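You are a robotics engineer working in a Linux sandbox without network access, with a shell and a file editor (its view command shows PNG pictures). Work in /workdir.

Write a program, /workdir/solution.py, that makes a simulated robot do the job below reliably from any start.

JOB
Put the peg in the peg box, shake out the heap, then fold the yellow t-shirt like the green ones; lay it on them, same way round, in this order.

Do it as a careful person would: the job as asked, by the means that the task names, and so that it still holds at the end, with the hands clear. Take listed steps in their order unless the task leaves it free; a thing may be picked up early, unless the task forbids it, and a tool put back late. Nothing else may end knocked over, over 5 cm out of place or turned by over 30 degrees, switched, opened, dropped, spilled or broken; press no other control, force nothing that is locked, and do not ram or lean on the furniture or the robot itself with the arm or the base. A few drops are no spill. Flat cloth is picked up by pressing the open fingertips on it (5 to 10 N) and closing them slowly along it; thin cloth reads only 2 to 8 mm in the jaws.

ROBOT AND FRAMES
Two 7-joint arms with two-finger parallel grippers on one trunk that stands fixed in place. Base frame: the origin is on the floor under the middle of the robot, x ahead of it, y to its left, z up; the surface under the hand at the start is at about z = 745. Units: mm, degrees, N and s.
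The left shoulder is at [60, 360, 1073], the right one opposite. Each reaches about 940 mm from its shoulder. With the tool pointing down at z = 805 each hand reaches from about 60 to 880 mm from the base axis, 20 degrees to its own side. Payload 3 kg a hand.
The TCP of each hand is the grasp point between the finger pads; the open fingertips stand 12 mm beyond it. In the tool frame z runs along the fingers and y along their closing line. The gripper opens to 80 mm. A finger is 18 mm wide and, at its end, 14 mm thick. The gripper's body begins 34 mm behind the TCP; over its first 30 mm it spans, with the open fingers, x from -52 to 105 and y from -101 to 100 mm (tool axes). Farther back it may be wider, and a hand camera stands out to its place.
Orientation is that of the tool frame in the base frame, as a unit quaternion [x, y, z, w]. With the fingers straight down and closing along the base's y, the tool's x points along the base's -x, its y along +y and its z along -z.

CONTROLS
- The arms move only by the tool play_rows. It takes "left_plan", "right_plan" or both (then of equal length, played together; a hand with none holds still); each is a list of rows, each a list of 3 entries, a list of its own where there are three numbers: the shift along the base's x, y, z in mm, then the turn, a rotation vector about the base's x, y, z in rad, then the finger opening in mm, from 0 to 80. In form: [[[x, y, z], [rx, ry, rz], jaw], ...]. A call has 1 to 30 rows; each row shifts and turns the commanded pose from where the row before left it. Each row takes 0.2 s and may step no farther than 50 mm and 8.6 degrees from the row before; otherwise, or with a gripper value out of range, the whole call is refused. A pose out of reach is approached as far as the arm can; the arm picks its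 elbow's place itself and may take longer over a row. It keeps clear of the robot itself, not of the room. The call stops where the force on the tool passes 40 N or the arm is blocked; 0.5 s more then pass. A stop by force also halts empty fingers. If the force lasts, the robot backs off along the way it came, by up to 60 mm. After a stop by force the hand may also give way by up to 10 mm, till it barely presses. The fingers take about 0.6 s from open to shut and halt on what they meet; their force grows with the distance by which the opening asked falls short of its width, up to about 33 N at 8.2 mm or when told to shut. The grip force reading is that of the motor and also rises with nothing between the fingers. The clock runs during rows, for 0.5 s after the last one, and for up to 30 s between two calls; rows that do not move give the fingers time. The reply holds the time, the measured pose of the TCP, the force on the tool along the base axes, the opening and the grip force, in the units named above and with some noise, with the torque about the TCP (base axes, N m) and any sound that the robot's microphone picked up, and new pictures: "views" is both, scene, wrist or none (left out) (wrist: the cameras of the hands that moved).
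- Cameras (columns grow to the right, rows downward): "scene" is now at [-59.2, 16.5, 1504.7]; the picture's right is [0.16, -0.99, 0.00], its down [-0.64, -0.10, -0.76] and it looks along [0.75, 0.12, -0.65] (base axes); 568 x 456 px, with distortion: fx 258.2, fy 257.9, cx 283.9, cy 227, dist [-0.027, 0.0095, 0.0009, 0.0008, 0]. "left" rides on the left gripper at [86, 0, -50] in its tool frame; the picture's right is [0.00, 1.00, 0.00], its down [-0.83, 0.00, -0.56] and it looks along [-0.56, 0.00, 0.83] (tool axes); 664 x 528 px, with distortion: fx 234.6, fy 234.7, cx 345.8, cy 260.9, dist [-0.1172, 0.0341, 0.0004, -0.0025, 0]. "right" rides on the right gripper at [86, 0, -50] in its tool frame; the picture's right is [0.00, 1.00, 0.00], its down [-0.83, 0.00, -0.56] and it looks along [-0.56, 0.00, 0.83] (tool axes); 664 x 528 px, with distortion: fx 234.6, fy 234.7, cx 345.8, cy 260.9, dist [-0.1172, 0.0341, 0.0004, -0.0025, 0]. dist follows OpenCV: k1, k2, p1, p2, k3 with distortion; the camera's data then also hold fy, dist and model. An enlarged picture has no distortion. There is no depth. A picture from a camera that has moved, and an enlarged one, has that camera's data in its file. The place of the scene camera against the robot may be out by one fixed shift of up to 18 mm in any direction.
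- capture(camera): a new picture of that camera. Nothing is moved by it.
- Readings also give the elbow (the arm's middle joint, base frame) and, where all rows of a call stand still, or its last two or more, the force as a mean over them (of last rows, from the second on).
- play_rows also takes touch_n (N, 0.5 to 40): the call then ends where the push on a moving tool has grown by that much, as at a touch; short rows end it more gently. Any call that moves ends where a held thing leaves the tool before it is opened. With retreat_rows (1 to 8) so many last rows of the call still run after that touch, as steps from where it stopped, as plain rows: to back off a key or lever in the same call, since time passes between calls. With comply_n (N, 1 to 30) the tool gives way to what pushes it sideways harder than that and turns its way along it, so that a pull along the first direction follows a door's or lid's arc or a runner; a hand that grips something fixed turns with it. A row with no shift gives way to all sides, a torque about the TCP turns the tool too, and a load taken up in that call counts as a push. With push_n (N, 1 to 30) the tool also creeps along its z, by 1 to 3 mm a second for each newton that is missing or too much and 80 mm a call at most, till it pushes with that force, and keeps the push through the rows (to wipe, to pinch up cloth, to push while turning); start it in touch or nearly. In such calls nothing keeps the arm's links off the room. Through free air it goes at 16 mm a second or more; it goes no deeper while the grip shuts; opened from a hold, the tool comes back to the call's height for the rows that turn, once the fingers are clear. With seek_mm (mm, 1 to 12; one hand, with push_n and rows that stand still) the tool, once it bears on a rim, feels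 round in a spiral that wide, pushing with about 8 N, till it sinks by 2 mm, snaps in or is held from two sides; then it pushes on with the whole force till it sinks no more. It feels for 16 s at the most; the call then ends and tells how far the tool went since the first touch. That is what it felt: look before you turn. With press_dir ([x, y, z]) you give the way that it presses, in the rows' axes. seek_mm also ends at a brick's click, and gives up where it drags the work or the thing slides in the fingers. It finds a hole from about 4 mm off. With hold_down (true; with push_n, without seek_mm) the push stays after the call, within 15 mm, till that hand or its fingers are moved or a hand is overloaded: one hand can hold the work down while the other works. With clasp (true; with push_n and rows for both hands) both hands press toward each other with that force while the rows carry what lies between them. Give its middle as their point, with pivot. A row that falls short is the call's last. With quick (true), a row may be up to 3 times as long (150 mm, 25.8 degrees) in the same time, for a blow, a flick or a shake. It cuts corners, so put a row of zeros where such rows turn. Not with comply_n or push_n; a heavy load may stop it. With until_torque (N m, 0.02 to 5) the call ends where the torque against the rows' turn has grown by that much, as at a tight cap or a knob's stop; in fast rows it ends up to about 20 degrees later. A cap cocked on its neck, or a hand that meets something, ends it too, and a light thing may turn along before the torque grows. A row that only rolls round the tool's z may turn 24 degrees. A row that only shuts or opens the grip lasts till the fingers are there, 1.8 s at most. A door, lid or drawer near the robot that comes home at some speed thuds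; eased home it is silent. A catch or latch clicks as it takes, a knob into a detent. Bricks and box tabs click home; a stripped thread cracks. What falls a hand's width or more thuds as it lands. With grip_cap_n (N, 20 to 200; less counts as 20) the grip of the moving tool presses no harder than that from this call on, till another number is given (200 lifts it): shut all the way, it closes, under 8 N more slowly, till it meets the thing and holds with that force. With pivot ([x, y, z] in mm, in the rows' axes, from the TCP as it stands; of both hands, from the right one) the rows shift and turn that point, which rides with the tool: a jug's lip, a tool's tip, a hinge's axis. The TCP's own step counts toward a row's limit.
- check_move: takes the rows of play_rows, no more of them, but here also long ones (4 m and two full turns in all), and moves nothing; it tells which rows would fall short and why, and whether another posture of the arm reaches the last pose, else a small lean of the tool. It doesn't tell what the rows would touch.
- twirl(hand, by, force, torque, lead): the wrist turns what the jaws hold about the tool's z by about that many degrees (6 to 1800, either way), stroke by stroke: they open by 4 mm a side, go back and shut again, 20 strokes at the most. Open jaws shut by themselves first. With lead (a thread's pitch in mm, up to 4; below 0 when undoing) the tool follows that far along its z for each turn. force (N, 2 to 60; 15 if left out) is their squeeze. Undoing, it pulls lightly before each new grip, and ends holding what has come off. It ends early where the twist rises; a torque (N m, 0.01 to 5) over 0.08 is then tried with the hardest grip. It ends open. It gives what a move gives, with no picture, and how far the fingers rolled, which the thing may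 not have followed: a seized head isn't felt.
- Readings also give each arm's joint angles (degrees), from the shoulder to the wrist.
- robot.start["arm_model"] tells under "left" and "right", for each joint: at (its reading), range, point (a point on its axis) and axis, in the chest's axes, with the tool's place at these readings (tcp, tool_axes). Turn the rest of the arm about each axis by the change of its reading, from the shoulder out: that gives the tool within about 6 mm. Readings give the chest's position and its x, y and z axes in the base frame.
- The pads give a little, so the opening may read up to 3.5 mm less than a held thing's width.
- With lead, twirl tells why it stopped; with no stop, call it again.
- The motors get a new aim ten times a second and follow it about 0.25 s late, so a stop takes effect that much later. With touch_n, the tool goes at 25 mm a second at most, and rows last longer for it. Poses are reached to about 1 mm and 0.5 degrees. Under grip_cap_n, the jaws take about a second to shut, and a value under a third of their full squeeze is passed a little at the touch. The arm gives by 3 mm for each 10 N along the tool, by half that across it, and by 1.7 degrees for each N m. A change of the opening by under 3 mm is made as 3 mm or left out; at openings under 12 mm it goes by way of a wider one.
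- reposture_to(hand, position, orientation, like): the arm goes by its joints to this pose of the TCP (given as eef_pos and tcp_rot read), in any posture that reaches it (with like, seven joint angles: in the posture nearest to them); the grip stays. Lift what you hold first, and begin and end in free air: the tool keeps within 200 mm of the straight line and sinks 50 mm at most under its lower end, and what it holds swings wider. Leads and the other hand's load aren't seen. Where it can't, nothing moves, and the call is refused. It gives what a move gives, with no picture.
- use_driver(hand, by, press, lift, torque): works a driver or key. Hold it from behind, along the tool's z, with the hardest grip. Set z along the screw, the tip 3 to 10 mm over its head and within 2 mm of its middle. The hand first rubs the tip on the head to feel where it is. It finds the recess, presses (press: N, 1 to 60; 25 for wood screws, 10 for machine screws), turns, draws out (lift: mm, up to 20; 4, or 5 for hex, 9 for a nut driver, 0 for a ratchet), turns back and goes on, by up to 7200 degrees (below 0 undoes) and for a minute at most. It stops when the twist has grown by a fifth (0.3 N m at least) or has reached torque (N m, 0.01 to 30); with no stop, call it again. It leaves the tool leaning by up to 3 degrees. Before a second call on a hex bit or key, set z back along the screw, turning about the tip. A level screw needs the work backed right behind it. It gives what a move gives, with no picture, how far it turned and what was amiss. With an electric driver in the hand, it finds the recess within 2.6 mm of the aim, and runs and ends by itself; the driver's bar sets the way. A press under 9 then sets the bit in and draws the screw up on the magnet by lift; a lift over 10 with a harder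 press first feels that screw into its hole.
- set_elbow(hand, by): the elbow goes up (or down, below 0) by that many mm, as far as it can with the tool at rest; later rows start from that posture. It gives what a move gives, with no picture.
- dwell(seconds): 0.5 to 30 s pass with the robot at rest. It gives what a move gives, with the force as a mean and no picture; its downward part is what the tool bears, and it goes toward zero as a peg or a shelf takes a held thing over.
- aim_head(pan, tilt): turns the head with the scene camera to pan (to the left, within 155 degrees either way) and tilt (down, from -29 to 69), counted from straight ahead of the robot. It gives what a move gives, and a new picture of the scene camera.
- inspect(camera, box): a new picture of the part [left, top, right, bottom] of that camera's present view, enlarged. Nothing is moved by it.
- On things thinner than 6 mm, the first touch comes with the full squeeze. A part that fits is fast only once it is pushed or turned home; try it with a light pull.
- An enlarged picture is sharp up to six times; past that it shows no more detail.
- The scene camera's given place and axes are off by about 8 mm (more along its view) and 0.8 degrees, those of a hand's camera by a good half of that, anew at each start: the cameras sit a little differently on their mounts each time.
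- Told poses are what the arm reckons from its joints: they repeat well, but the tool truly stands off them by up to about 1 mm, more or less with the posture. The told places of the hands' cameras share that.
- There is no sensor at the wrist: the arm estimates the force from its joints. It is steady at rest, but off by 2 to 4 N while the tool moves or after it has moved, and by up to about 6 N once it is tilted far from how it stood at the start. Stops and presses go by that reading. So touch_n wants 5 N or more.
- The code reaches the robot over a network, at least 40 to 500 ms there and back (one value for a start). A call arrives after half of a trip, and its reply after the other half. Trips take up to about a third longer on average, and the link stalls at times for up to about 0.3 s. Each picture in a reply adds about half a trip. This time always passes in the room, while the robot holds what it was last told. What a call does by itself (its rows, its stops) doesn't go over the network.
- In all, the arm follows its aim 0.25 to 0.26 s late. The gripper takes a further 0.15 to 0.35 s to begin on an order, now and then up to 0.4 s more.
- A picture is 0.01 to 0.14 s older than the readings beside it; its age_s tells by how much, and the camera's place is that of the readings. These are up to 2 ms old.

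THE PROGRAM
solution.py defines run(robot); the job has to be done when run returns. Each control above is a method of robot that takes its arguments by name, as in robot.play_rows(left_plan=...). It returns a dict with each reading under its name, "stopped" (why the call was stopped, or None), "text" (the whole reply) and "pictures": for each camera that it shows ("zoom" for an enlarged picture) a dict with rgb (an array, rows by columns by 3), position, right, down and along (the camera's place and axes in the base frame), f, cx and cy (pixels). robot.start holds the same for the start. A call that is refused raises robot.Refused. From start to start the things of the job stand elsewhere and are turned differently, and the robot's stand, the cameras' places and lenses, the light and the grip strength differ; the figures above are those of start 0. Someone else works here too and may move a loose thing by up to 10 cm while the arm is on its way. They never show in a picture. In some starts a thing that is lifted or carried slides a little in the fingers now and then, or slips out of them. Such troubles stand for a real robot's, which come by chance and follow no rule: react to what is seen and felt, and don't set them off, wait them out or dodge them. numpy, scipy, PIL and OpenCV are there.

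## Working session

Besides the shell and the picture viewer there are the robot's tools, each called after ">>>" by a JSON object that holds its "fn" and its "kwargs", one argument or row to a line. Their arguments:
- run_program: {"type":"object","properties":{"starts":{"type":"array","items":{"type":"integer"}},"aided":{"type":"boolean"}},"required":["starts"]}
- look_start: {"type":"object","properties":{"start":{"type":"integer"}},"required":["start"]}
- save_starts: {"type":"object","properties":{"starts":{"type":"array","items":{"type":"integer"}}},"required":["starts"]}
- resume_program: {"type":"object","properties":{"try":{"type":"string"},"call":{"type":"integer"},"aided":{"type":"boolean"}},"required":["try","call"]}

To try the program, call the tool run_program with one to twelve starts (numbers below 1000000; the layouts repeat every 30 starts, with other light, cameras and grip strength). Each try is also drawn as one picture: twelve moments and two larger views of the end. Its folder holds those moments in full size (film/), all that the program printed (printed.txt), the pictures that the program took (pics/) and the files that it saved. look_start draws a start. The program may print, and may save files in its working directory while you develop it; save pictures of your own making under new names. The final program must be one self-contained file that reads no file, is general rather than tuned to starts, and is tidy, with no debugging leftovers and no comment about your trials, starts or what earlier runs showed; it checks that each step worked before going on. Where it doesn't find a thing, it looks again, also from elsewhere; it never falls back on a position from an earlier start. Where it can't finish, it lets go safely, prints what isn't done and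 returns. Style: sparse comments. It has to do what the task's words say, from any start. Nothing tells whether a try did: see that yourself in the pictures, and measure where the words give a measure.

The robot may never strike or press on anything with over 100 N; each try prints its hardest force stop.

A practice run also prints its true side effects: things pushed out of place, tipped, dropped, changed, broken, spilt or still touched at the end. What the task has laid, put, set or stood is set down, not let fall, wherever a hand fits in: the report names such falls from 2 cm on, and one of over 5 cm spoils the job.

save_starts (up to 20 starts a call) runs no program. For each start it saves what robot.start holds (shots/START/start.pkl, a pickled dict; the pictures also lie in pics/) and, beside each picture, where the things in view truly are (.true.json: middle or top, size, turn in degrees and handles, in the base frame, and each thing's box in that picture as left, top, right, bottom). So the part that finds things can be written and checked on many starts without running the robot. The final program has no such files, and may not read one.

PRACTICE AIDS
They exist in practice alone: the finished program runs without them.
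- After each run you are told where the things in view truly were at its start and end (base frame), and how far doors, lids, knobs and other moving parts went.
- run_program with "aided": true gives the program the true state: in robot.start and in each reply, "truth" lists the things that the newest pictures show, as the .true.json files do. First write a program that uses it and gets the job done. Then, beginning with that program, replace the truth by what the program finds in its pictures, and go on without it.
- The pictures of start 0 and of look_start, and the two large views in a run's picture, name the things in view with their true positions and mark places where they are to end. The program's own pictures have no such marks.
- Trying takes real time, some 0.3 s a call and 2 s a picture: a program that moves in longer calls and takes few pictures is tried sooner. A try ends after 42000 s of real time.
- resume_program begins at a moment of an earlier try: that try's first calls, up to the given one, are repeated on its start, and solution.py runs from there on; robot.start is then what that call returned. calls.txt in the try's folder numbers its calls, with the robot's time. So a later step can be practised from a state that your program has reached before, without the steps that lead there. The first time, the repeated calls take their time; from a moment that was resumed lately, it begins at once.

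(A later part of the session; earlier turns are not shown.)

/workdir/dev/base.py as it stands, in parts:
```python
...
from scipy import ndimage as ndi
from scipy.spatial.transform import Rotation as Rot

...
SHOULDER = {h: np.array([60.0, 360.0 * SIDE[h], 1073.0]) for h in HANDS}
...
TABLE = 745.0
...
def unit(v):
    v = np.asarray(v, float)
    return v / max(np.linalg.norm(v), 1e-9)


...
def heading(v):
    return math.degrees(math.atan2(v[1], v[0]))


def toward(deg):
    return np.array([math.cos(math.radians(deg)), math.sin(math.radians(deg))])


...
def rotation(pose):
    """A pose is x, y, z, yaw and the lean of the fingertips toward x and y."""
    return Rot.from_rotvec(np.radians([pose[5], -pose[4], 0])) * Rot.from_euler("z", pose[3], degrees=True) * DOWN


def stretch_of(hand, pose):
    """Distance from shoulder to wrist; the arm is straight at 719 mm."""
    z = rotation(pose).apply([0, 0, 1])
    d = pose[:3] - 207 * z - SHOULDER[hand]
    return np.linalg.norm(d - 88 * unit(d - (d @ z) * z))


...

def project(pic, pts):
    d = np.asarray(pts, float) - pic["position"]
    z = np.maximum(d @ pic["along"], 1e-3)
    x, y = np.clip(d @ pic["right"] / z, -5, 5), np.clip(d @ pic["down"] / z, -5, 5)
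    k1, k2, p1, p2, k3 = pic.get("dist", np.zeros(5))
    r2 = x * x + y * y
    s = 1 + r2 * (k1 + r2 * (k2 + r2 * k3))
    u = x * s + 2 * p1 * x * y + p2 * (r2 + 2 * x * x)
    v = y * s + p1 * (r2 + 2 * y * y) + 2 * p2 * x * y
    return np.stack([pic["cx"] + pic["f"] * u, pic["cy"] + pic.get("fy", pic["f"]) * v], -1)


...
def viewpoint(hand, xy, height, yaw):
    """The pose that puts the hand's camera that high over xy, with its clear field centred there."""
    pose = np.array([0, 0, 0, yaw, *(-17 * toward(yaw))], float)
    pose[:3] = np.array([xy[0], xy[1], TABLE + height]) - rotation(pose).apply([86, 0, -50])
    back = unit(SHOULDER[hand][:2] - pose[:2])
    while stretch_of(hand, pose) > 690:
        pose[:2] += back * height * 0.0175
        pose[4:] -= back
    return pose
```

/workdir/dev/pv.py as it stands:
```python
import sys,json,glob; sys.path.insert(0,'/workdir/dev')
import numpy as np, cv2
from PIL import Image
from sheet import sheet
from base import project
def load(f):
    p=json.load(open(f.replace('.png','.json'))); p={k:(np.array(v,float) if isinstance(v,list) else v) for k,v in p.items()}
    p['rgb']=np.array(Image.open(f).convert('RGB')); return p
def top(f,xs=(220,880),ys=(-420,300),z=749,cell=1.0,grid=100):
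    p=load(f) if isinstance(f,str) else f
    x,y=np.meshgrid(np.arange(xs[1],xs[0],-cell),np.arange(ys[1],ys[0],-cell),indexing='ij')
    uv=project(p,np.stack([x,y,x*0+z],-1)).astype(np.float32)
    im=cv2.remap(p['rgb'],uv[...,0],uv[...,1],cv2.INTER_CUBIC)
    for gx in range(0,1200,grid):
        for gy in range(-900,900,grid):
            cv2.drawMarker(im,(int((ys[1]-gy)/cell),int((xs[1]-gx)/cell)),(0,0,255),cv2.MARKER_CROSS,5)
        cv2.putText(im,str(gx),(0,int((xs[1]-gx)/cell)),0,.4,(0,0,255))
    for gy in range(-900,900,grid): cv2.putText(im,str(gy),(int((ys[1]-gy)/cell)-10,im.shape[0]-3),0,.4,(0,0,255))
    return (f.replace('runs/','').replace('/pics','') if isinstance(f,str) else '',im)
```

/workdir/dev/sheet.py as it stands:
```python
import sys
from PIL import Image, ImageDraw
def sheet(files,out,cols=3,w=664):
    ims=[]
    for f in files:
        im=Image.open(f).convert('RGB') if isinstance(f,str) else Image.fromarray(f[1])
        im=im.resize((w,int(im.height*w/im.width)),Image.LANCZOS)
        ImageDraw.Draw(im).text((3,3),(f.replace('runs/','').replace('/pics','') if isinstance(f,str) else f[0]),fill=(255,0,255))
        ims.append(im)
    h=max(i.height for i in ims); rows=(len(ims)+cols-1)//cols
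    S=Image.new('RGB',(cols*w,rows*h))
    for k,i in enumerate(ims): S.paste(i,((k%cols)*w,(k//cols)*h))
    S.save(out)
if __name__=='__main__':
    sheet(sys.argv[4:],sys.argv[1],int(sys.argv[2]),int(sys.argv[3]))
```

View /workdir/out/a.png

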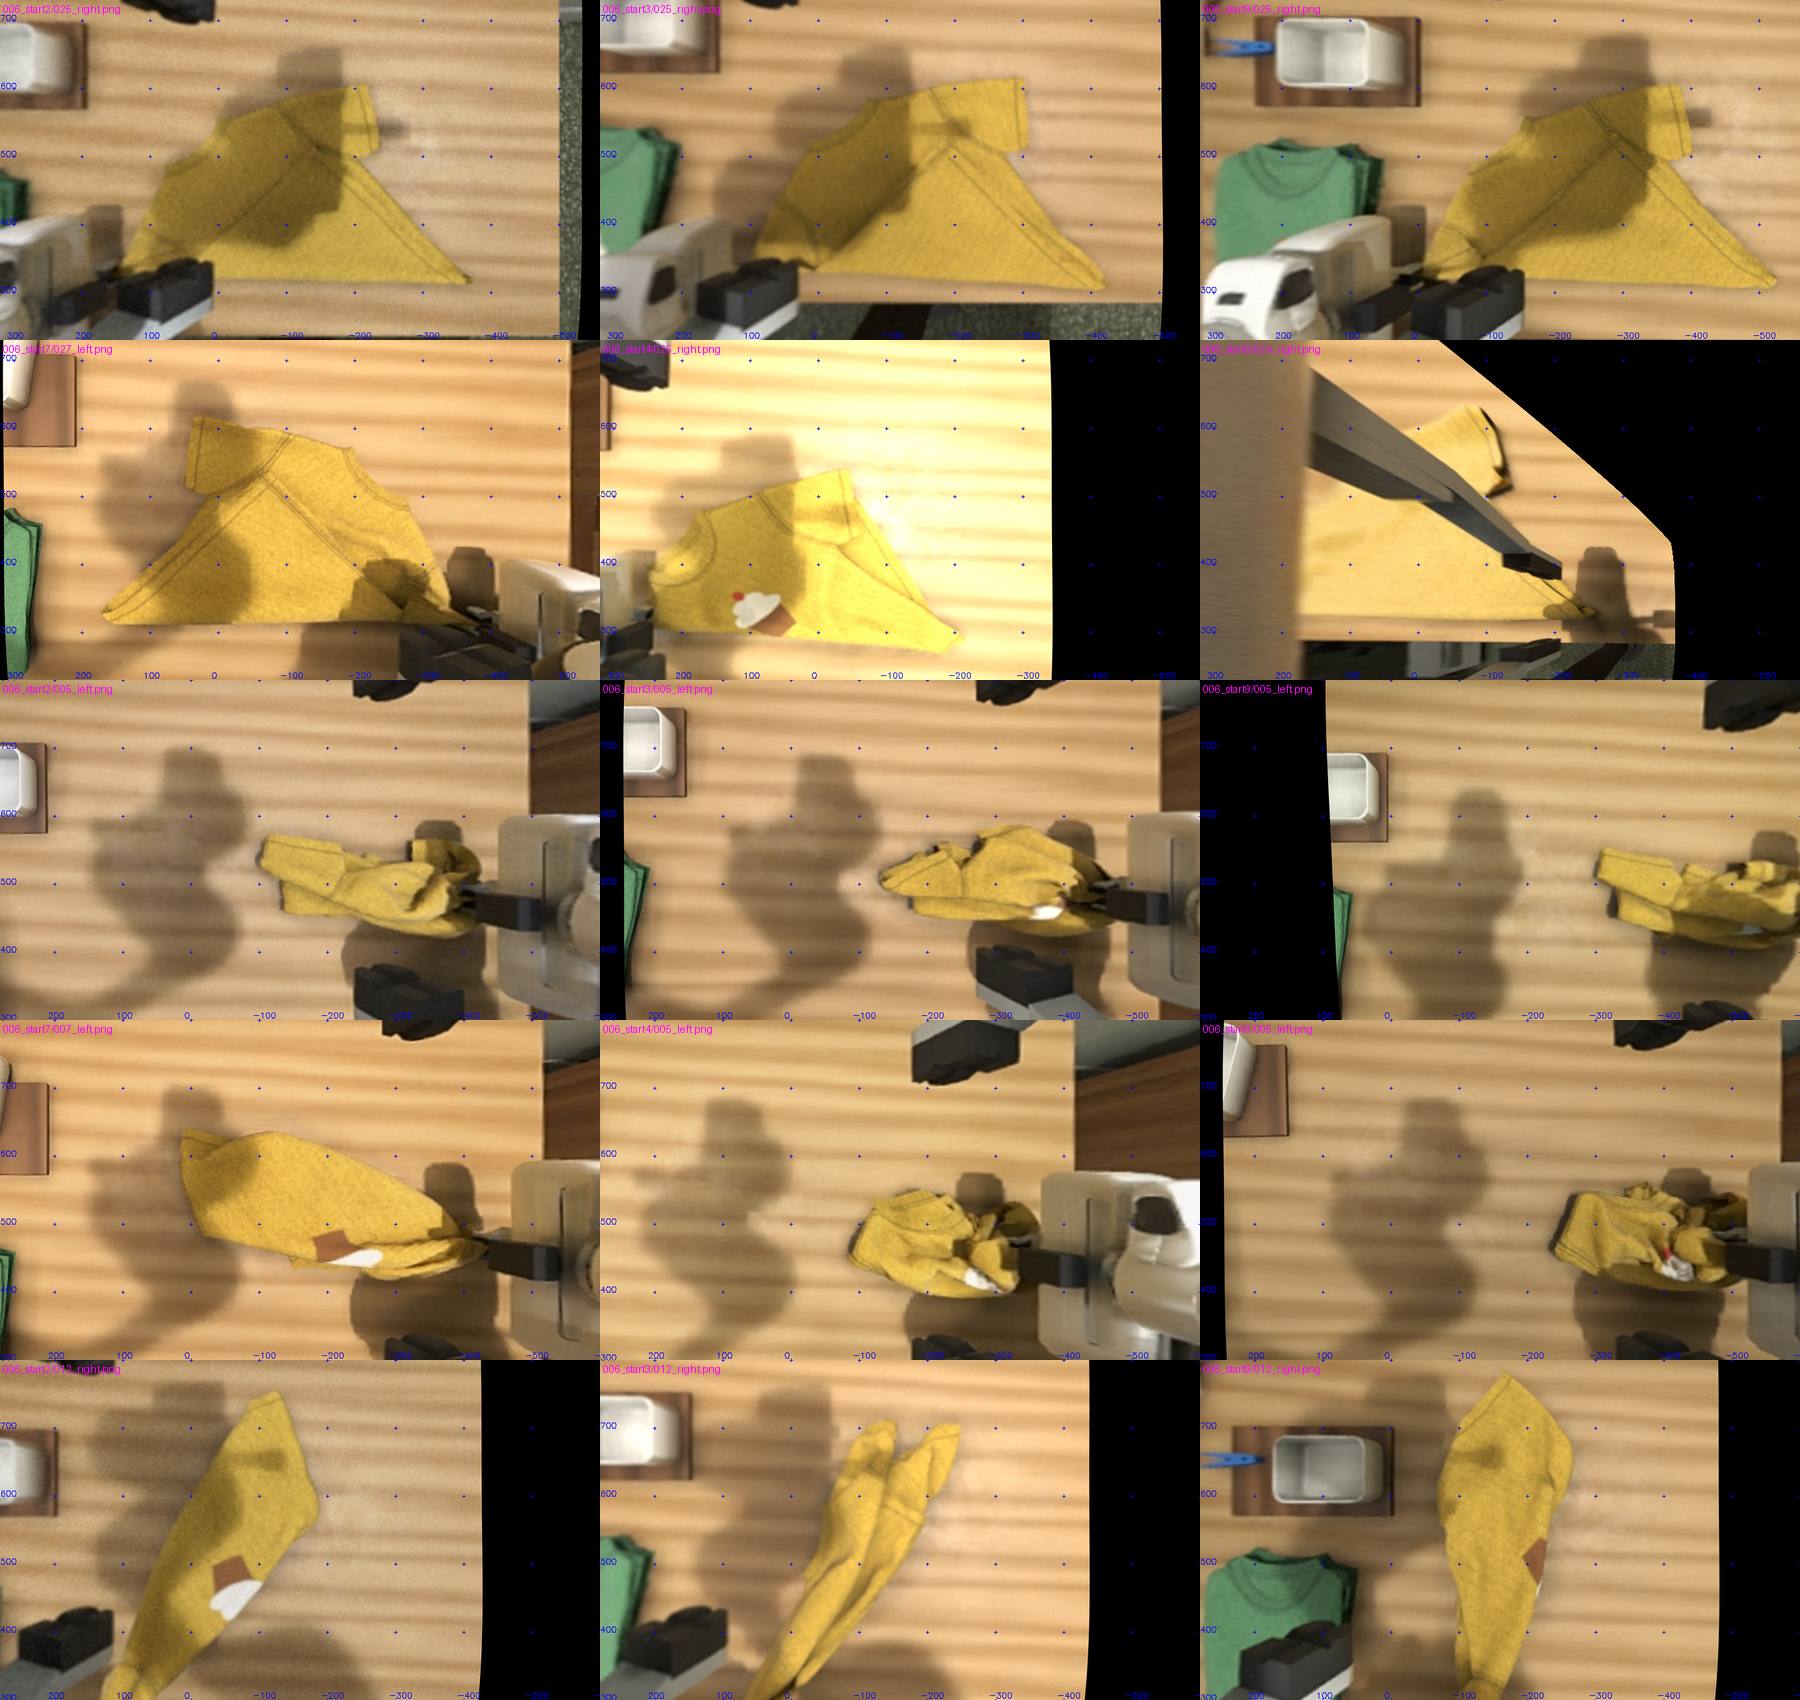

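```bash
cd /workdir; python3 - <<'E'
s=open('dev/base.py').read()
i=s.index('def project(')
open('dev/p1_arms.py','w').write(s[:i])
E
cat > dev/p2_vision.py <<'E'
def project(pic, pts):
    d = np.asarray(pts, float) - pic["position"]
    z = np.maximum(d @ pic["along"], 1e-3)
    x, y = np.clip(d @ pic["right"] / z, -5, 5), np.clip(d @ pic["down"] / z, -5, 5)
    k1, k2, p1, p2, k3 = pic.get("dist", np.zeros(5))
    r2 = x * x + y * y
    s = 1 + r2 * (k1 + r2 * (k2 + r2 * k3))
    u = x * s + 2 * p1 * x * y + p2 * (r2 + 2 * x * x)
    v = y * s + p1 * (r2 + 2 * y * y) + 2 * p2 * x * y
    return np.stack([pic["cx"] + pic["f"] * u, pic["cy"] + pic.get("fy", pic["f"]) * v], -1)


class Plan:
    """A picture redrawn to scale on the level plane at height z."""

    def __init__(self, pic, z=TABLE, cell=2.0, about=(640, 0), half=(480, 820), place=None):
        self.pic, self.z, self.cell, self.origin = pic, z, cell, np.add(about, half).astype(float)
        grid = self.origin - cell * np.moveaxis(np.indices([int(2 * h / cell) for h in half]), 0, -1)
        world = place(grid) if place else np.dstack([grid, np.full(grid.shape[:2], z)])
        uv = project(pic, world).astype(np.float32)
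        self.rgb = cv2.remap(pic["rgb"], uv[..., 0], uv[..., 1], cv2.INTER_LINEAR)
        self.seen = ((uv > 0) & (uv < np.subtract(pic["rgb"].shape[1::-1], 1))).all(-1)
        smooth = cv2.GaussianBlur(self.rgb.astype(np.float32), (0, 0), 0.8)
        r, g, b = np.moveaxis(np.log(smooth + 6), -1, 0)
        wood_rg, wood_gb, wood_b = wood_colour(pic["rgb"])
        # Colours are taken relative to the table's; a clipped red channel says nothing about hue.
        self.red, self.gold, self.light = r - g - wood_rg, g - b - wood_gb, b - wood_b
        self.red[(smooth[..., 0] > 245) & (self.red < 0) & (self.gold > -0.15)] = 0

    def points(self, mask):
        return self.origin - self.cell * np.argwhere(mask)

    def sample(self, image, pts):
        at = np.moveaxis((self.origin - pts) / self.cell, -1, 0)
        return ndi.map_coordinates(np.asarray(image, np.float32), at, order=1, mode="nearest")

    def yellow(self):
        return self.gold - 1.5 * np.maximum(np.abs(self.red + 0.03) - 0.03, 0) > 0.2

    def blue(self):
        return (self.gold < -0.55) & (self.red < -0.4)

    def green(self):
        return (self.red < -0.48) & (self.gold > -0.3)

    def white(self):
        return (np.abs(self.red + 0.16) < 0.11) & (np.abs(self.gold + 0.3) < 0.16) & (self.light > -0.6)

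    def brown(self):
        return (self.red - 0.6 * self.gold > 0.13) & (self.red > 0)

    def wood(self):
        return (np.abs(self.red - 0.4 * self.gold) < 0.07) & (np.abs(self.gold - 0.03) < 0.17) & (self.light > -0.9)


def wood_colour(rgb):
    px = cv2.resize(rgb, None, fx=0.25, fy=0.25, interpolation=cv2.INTER_AREA).reshape(-1, 3).astype(float)
    r, g, b = np.log(px + 6).T
    wood = (np.abs(r - g - 0.22) < 0.16) & (np.abs(g - b - 0.4) < 0.18) & (g - b > r - g) & (px[:, 0] < 250) & (px[:, 1] > 60)
    if wood.sum() < 50:
        return 0.2, 0.37, 4.7
    return np.median((r - g)[wood]), np.median((g - b)[wood]), np.median(b[wood])


def blobs(mask, least=20):
    """The filled connected parts of a mask, largest first."""
    labels, _ = ndi.label(ndi.binary_opening(mask))
    sizes = np.bincount(labels.ravel())
    return [ndi.binary_fill_holes(labels == k) for k in np.argsort(-sizes)[:13] if k and sizes[k] >= least]


class Rect:
    """The tightest rectangle round some points; axis runs along its length."""

    def __init__(self, pts, cell):
        centre, (a, b), angle = cv2.minAreaRect(pts.astype(np.float32))
        self.pts, self.centre = pts, np.array(centre)
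        self.length, self.width = max(a, b) + cell, min(a, b) + cell
        self.axis = toward(angle if a >= b else angle + 90)
        self.fill = len(pts) * cell ** 2 / (self.length * self.width)


def find_peg(pic, z=TABLE + 20):
    plan = Plan(pic, z)
    for blob in blobs(ndi.binary_closing(plan.blue()), 60):
        peg = Rect(plan.points(blob), plan.cell)
        if 45 < peg.length < 120 and peg.width < 55:
            peg.axis = np.linalg.eigh(np.cov(peg.pts.T))[1][:, 1]
            return peg
    return None


def find_box(pic):
    plan = Plan(pic, TABLE + 52)
    for blob in blobs(ndi.binary_closing(plan.white()), 600):
        box = Rect(plan.points(blob), plan.cell)
        if not (85 < box.length < 175 and 60 < box.width < 150 and box.fill > 0.78):
            continue
        ring = ndi.binary_dilation(blob, iterations=8) & ~ndi.binary_dilation(blob, iterations=2)
        if (plan.wood() | plan.brown())[ring].mean() > 0.6 and plan.brown()[blob].mean() < 0.04:
            return box
    return None


def find_pile(pic, z=TABLE + 40):
    """The green pile; its axis points from the print to the collar."""
    plan = Plan(pic, z)
    for blob in blobs(plan.green(), 3000)[:1]:
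        hull = np.zeros(blob.shape, np.uint8)
        cv2.fillConvexPoly(hull, cv2.convexHull(np.argwhere(blob)[:, ::-1].astype(np.int32)), 1)
        pile = Rect(plan.points(hull > 0), plan.cell)
        pile.whole = plan.seen[ndi.binary_dilation(hull, iterations=4)].all() and pile.fill > 0.88
        marks = blobs(ndi.binary_erosion(hull, iterations=6) & plan.white() & ~blob | blob & plan.white(), 150)
        pile.mark = plan.points(marks[0]).mean(0) if marks else None
        if marks and (pile.centre - pile.mark) @ pile.axis < 0:
            pile.axis = -pile.axis
        return pile
    return None


class Cloth:
    """The yellow shirt's outline in one picture."""

    def __init__(self, plan):
        self.plan = plan
        yellow = plan.yellow()
        parts = blobs(yellow, 400)
        self.mask = parts[0] if parts else np.zeros_like(yellow)
        if parts:
            # The print belongs to the shirt, also where it runs over an edge.
            reach = int(40 / plan.cell)
            near = ndi.distance_transform_edt(~self.mask) < reach
            inner = ndi.distance_transform_edt(near) > reach
            self.mask = blobs(ndi.binary_closing(yellow | self.mask | inner & ~plan.wood() & (plan.gold < 0.02)))[0]
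        self.pts = plan.points(self.mask)
        self.area = len(self.pts) * plan.cell ** 2
        inside, outside = ndi.distance_transform_edt(self.mask), ndi.distance_transform_edt(~self.mask)
        self.field = ndi.gaussian_filter(np.where(self.mask, inside - 0.5, 0.5 - outside), 0.7) * plan.cell

    def depth(self, pts):
        """How far inside the outline the points lie; negative outside."""
        return self.plan.sample(self.field, np.atleast_2d(pts))

    def outline(self):
        line = max(cv2.findContours(self.mask.astype(np.uint8), cv2.RETR_EXTERNAL, cv2.CHAIN_APPROX_NONE)[0], key=len)
        return self.plan.origin - self.plan.cell * line[:, 0, ::-1]

    def tip(self, score):
        """The point that scores highest, and the direction into the cloth from there."""
        p = self.pts[np.argsort(score)[-5:]].mean(0)
        return p, unit(self.pts[np.linalg.norm(self.pts - p, axis=1) < 50].mean(0) - p)


class Frame:
    """Shirt coordinates on the table: u across, v from the hem toward the collar."""

    def __init__(self, origin, angle):
        self.origin, self.angle = np.asarray(origin, float), angle
        self.v, self.u = toward(angle), toward(angle - 90)

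    def at(self, u, v):
        return self.origin + np.multiply.outer(u, self.u) + np.multiply.outer(v, self.v)

    def local(self, pts):
        return (pts - self.origin) @ self.u, (pts - self.origin) @ self.v


def top_edge(u):
    """The shirt's upper edge, below the line through the tips of its collar."""
    return np.interp(np.abs(u), [0, 25, 45, 61, 140, 230], [-13, -11, -6, 0, -40, -92])


def find_collar(cloth):
    """The frame in which collar and shoulders fit the outline best, and the misfit in mm."""
    u = np.r_[np.linspace(-150, -80, 6), np.linspace(-70, 70, 21), np.linspace(80, 150, 6)]
    v = top_edge(u)

    def misfit(x):
        frame = Frame(x[:2], x[2])
        body = np.minimum(cloth.depth(frame.at(u[6:-6:4], v[6:-6:4] - 45)) - 15, 0)
        return np.r_[cloth.depth(frame.at(u, v)), 0.3 * body]

    line = cloth.outline()
    seeds = []
    for k in range(0, len(line), 4):
        chord = line[(k + 28) % len(line)] - line[(k - 28) % len(line)]
        for angle in (heading(chord) + 90, heading(chord) - 90):
            x = np.r_[line[k] + 13 * toward(angle), angle]
            seeds.append((np.mean(misfit(x) ** 2), k, x))
    fits = [least_squares(misfit, x, diff_step=None, x_scale=[1, 1, 0.5], max_nfev=20) for _, _, x in sorted(seeds, key=lambda s: s[0])[:10]]
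    best = min(fits, key=lambda f: f.cost)
    return Frame(best.x[:2], best.x[2]), math.sqrt(2 * best.cost / len(u))


def viewpoint(hand, xy, height, yaw):
    """The pose that puts the hand's camera that high over xy, with its clear field centred there."""
    pose = np.array([0, 0, 0, yaw, *(-17 * toward(yaw))], float)
    pose[:3] = np.array([xy[0], xy[1], TABLE + height]) - rotation(pose).apply([86, 0, -50])
    back = unit(SHOULDER[hand][:2] - pose[:2])
    while stretch_of(hand, pose) > 690:
        pose[:2] += back * height * 0.0175
        pose[4:] -= back
    return pose
E
sed -i 's/^from scipy.spatial.transform/from scipy.optimize import least_squares\nfrom scipy.spatial.transform/' dev/p1_arms.py
cat dev/p1_arms.py dev/p2_vision.py > dev/base.py
cat > dev/t4.py <<'E'
import sys; sys.path.insert(0,'dev')
from base import *
from pv import *
import pickle,time
np.set_printoptions(precision=0,suppress=True)
ims=[]
fs=['runs/006_start%s.png'%f for f in ('2/pics/025_right','3/pics/025_right','9/pics/025_right','7/pics/027_left','4/pics/025_right','14/pics/018_right','8/pics/018_right','14/pics/035_right','2/pics/012_right','9/pics/012_right','7/pics/007_left','3/pics/005_left')]
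for f in fs:
    t=time.time(); c=Cloth(Plan(load(f),749)); t1=time.time()-t; fr,e=find_collar(c); 
    uu=np.array([0,15,25,35,45,55,61,70,90,110,140,170,200,220])
    print(f[9:],round(e,1),fr.origin,round(fr.angle),round(t1,2),round(time.time()-t,2), *( [c.depth(fr.at(s*uu,top_edge(uu))) for s in (1,-1)] if e<3.5 else []))
    im=c.plan.rgb.copy(); im[c.mask&~ndi.binary_erosion(c.mask)]=(255,0,0)
    u=np.linspace(-230,230,100); P=((c.plan.origin-fr.at(u,top_edge(u)))/2).round().astype(int).clip(0,[479,819]); im[P[:,0],P[:,1]]=(0,0,255)
    ims.append((f,im[150:450,260:700]))
sheet(ims,'out/a.png',4,480)
E
python3 dev/t4.py
```

```text
start2/pics/025_right.png 3.2 [520.  36.] 41 0.37 0.94 [ 3.  2.  3.  2.  4.  2. -3. -6. -4. -3.  2.  4.  3.  3.] [  3.   1.   3.   3.   4.   1.  -5.  -6.  -4.  -1.  -1.   2.   8. -11.]
start3/pics/025_right.png 3.0 [552. -32.] 36 0.34 0.92 [ 2.  2.  3.  3.  4.  2. -4. -6. -5. -3.  0.  3.  4.  3.] [ 2.  2.  2.  2.  4.  1. -4. -6. -4. -2. -0.  2.  3. -1.]
start9/pics/025_right.png 3.1 [ 518. -114.] 40 0.3 0.98 [ 2.  2.  2.  1.  2.  3.  0. -3. -4. -3.  1.  6.  8.  7.] [ 2.  2.  3.  3.  5. -4. -8. -6. -3. -0.  1.  2.  6. -9.]
start7/pics/027_left.png 2.6 [ 532. -235.] -41 0.35 0.94 [ 1.  1.  2.  2.  3.  2. -4. -5. -4. -1.  1.  1.  5. 13.] [ 1.  1.  2.  3.  4.  4. -1. -3. -3. -2. -1.  0. -4. -1.]
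start4/pics/025_right.png 4.5 [508. 107.] 22 0.28 0.86
start14/pics/018_right.png 8.0 [734.  80.] 7 0.28 0.83
start8/pics/018_right.png 8.1 [729.  34.] 5 0.28 0.78
start14/pics/035_right.png 6.1 [739. -76.] -11 0.27 0.78
start2/pics/012_right.png 5.4 [324.  20.] -133 0.28 0.94
start9/pics/012_right.png 6.8 [ 376. -198.] -106 0.27 0.9
start7/pics/007_left.png 4.8 [ 454. -101.] -201 0.26 0.86
start3/pics/005_left.png 5.6 [ 573. -261.] 12 0.27 0.84
```

View /workdir/out/a.png

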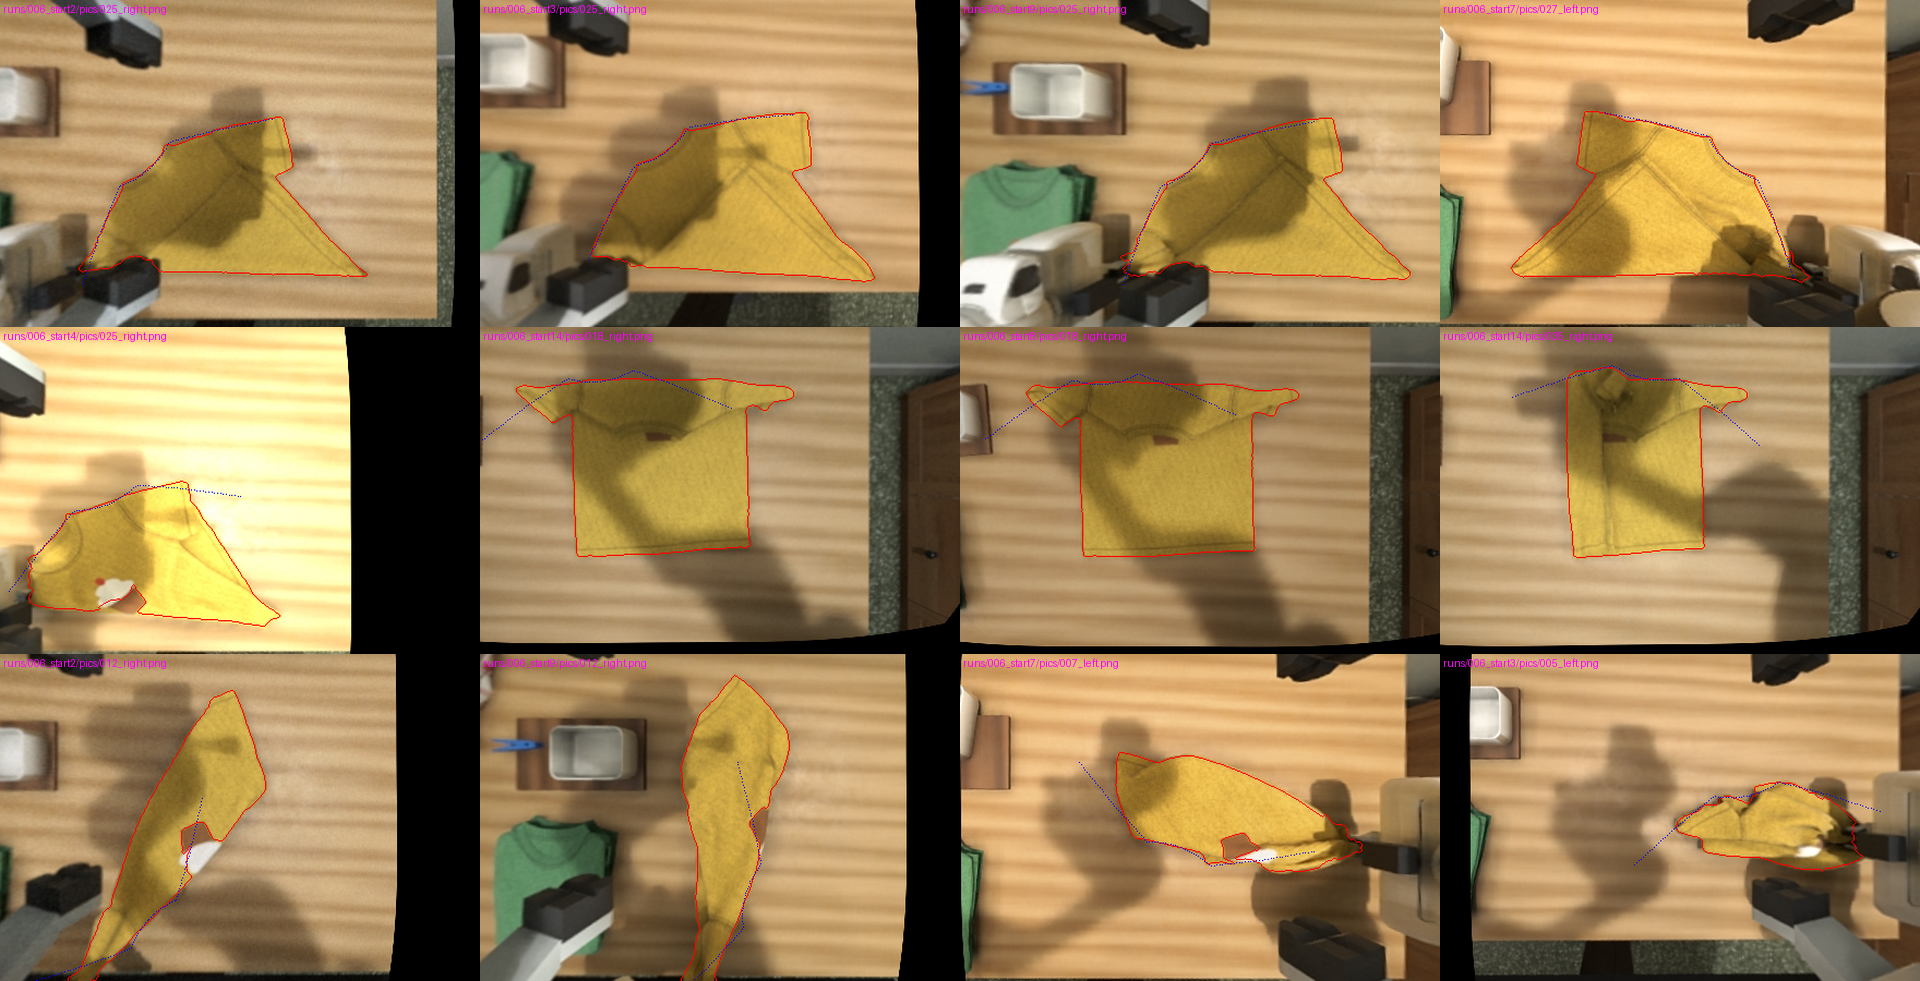

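```bash
cd /workdir; ls; ls dev; cat dev/p1_arms.py
```

```text
dev
out
pics
runs
shots
solution.py
start0
base.py
dbg.py
e1.py
e2.py
e3.py
mock.py
p1_arms.py
p2_vision.py
pv.py
sheet.py
t1.py
t2.py
t3.py
t4.py
import math
import numpy as np
import cv2
from scipy import ndimage as ndi
from scipy.optimize import least_squares
from scipy.spatial.transform import Rotation as Rot

HANDS = ("left", "right")
SIDE = {"left": 1, "right": -1}
OTHER = {"left": "right", "right": "left"}
SHOULDER = {h: np.array([60.0, 360.0 * SIDE[h], 1073.0]) for h in HANDS}
DOWN = Rot.from_quat([0, 1, 0, 0])
TABLE = 745.0
TIP = 12.0
STILL = [0.0, 0.0, 0.0]


def unit(v):
    v = np.asarray(v, float)
    return v / max(np.linalg.norm(v), 1e-9)


def dist(a, b):
    return float(np.linalg.norm(np.subtract(a, b)))


def heading(v):
    return math.degrees(math.atan2(v[1], v[0]))


def toward(deg):
    return np.array([math.cos(math.radians(deg)), math.sin(math.radians(deg))])


def nearest(angle, to, period=360.0):
    return to + (angle - to + period / 2) % period - period / 2


def rotation(pose):
    """A pose is x, y, z, yaw and the lean of the fingertips toward x and y."""
    return Rot.from_rotvec(np.radians([pose[5], -pose[4], 0])) * Rot.from_euler("z", pose[3], degrees=True) * DOWN


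def stretch_of(hand, pose):
    """Distance from shoulder to wrist; the arm is straight at 719 mm."""
    z = rotation(pose).apply([0, 0, 1])
    d = pose[:3] - 207 * z - SHOULDER[hand]
    return np.linalg.norm(d - 88 * unit(d - (d @ z) * z))


def pose_at(hand, xy, z, yaw, lean=(0, 0)):
    """The pose, leaned outward as far as the reach requires."""
    pose = np.array([xy[0], xy[1], z, yaw, lean[0], lean[1]], float)
    out = unit(pose[:2] - SHOULDER[hand][:2])
    for _ in range(25):
        if stretch_of(hand, pose) < 698:
            break
        pose[4:] += 2 * out
    return pose


class Arms:
    def __init__(self, robot):
        self.robot = robot
        self.last = robot.start
        self.jaw = {h: 0.0 if self.last[h + "_finger_force"] > 5 else min(80.0, self.opening(h)) for h in HANDS}

    def opening(self, hand):
        return self.last[hand + "_opening"]

    def force(self, hand):
        return np.array(self.last[hand + "_wrist_force"], float)

    def pose(self, hand):
        p = np.array(self.last[hand + "_eef_pos"], float)
        rot = Rot.from_quat(self.last[hand + "_tcp_rot"])
        z = rot.apply([0, 0, 1])
        lean = unit(z[:2]) * math.degrees(math.acos(np.clip(-z[2], -1, 1)))
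        x = Rot.from_rotvec(np.radians([-lean[1], lean[0], 0])).apply(rot.apply([-1, 0, 0]))
        middle = heading(p - SHOULDER[hand]) - 45 * SIDE[hand]
        return np.array([*p, nearest(heading(x), middle), *lean])

    def move(self, *steps, speed=80.0, **options):
        """Each step maps hands to poses; it may also hold 'jaw', 'speed' and 'wait'."""
        hands = [h for h in HANDS if any(h in s or h in s.get("jaw", {}) for s in steps)]
        now = {h: self.pose(h) for h in hands}
        plans = {h: [] for h in hands}
        for step in steps:
            self.jaw.update(step.get("jaw", {}))
            goal = {h: np.asarray(step.get(h, now[h]), float) for h in hands}
            v = step.get("speed", speed)
            n = step.get("wait", 1)
            for h in hands:
                d = goal[h] - now[h]
                turn = abs(d[3]) + np.linalg.norm(d[4:]) * 1.5
                n = max(n, math.ceil(np.linalg.norm(d[:3]) / v), math.ceil(turn / (18 if v > 48 else 8)))
            for h in hands:
                way = np.linspace(now[h], goal[h], n + 1)
                for a, b in zip(way, way[1:]):
                    turn = (rotation(b) * rotation(a).inv()).as_rotvec()
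                    plans[h].append([(b - a)[:3].tolist(), np.round(turn, 9).tolist(), float(self.jaw[h])])
            now = goal
        return self.play(plans, **options)

    def play(self, plans, views=None, **options):
        n = len(next(iter(plans.values())))
        for i in range(0, n, 30):
            call = {h + "_plan": rows[i:i + 30] for h, rows in plans.items()}
            if any(np.linalg.norm(r[0]) > 49.5 or np.linalg.norm(r[1]) > 0.148 for rows in call.values() for r in rows):
                call["quick"] = True
            if views and i + 30 >= n:
                call["views"] = views
            self.last = self.robot.play_rows(**call, **options)
            if self.last["stopped"]:
                break
        return self.last
```

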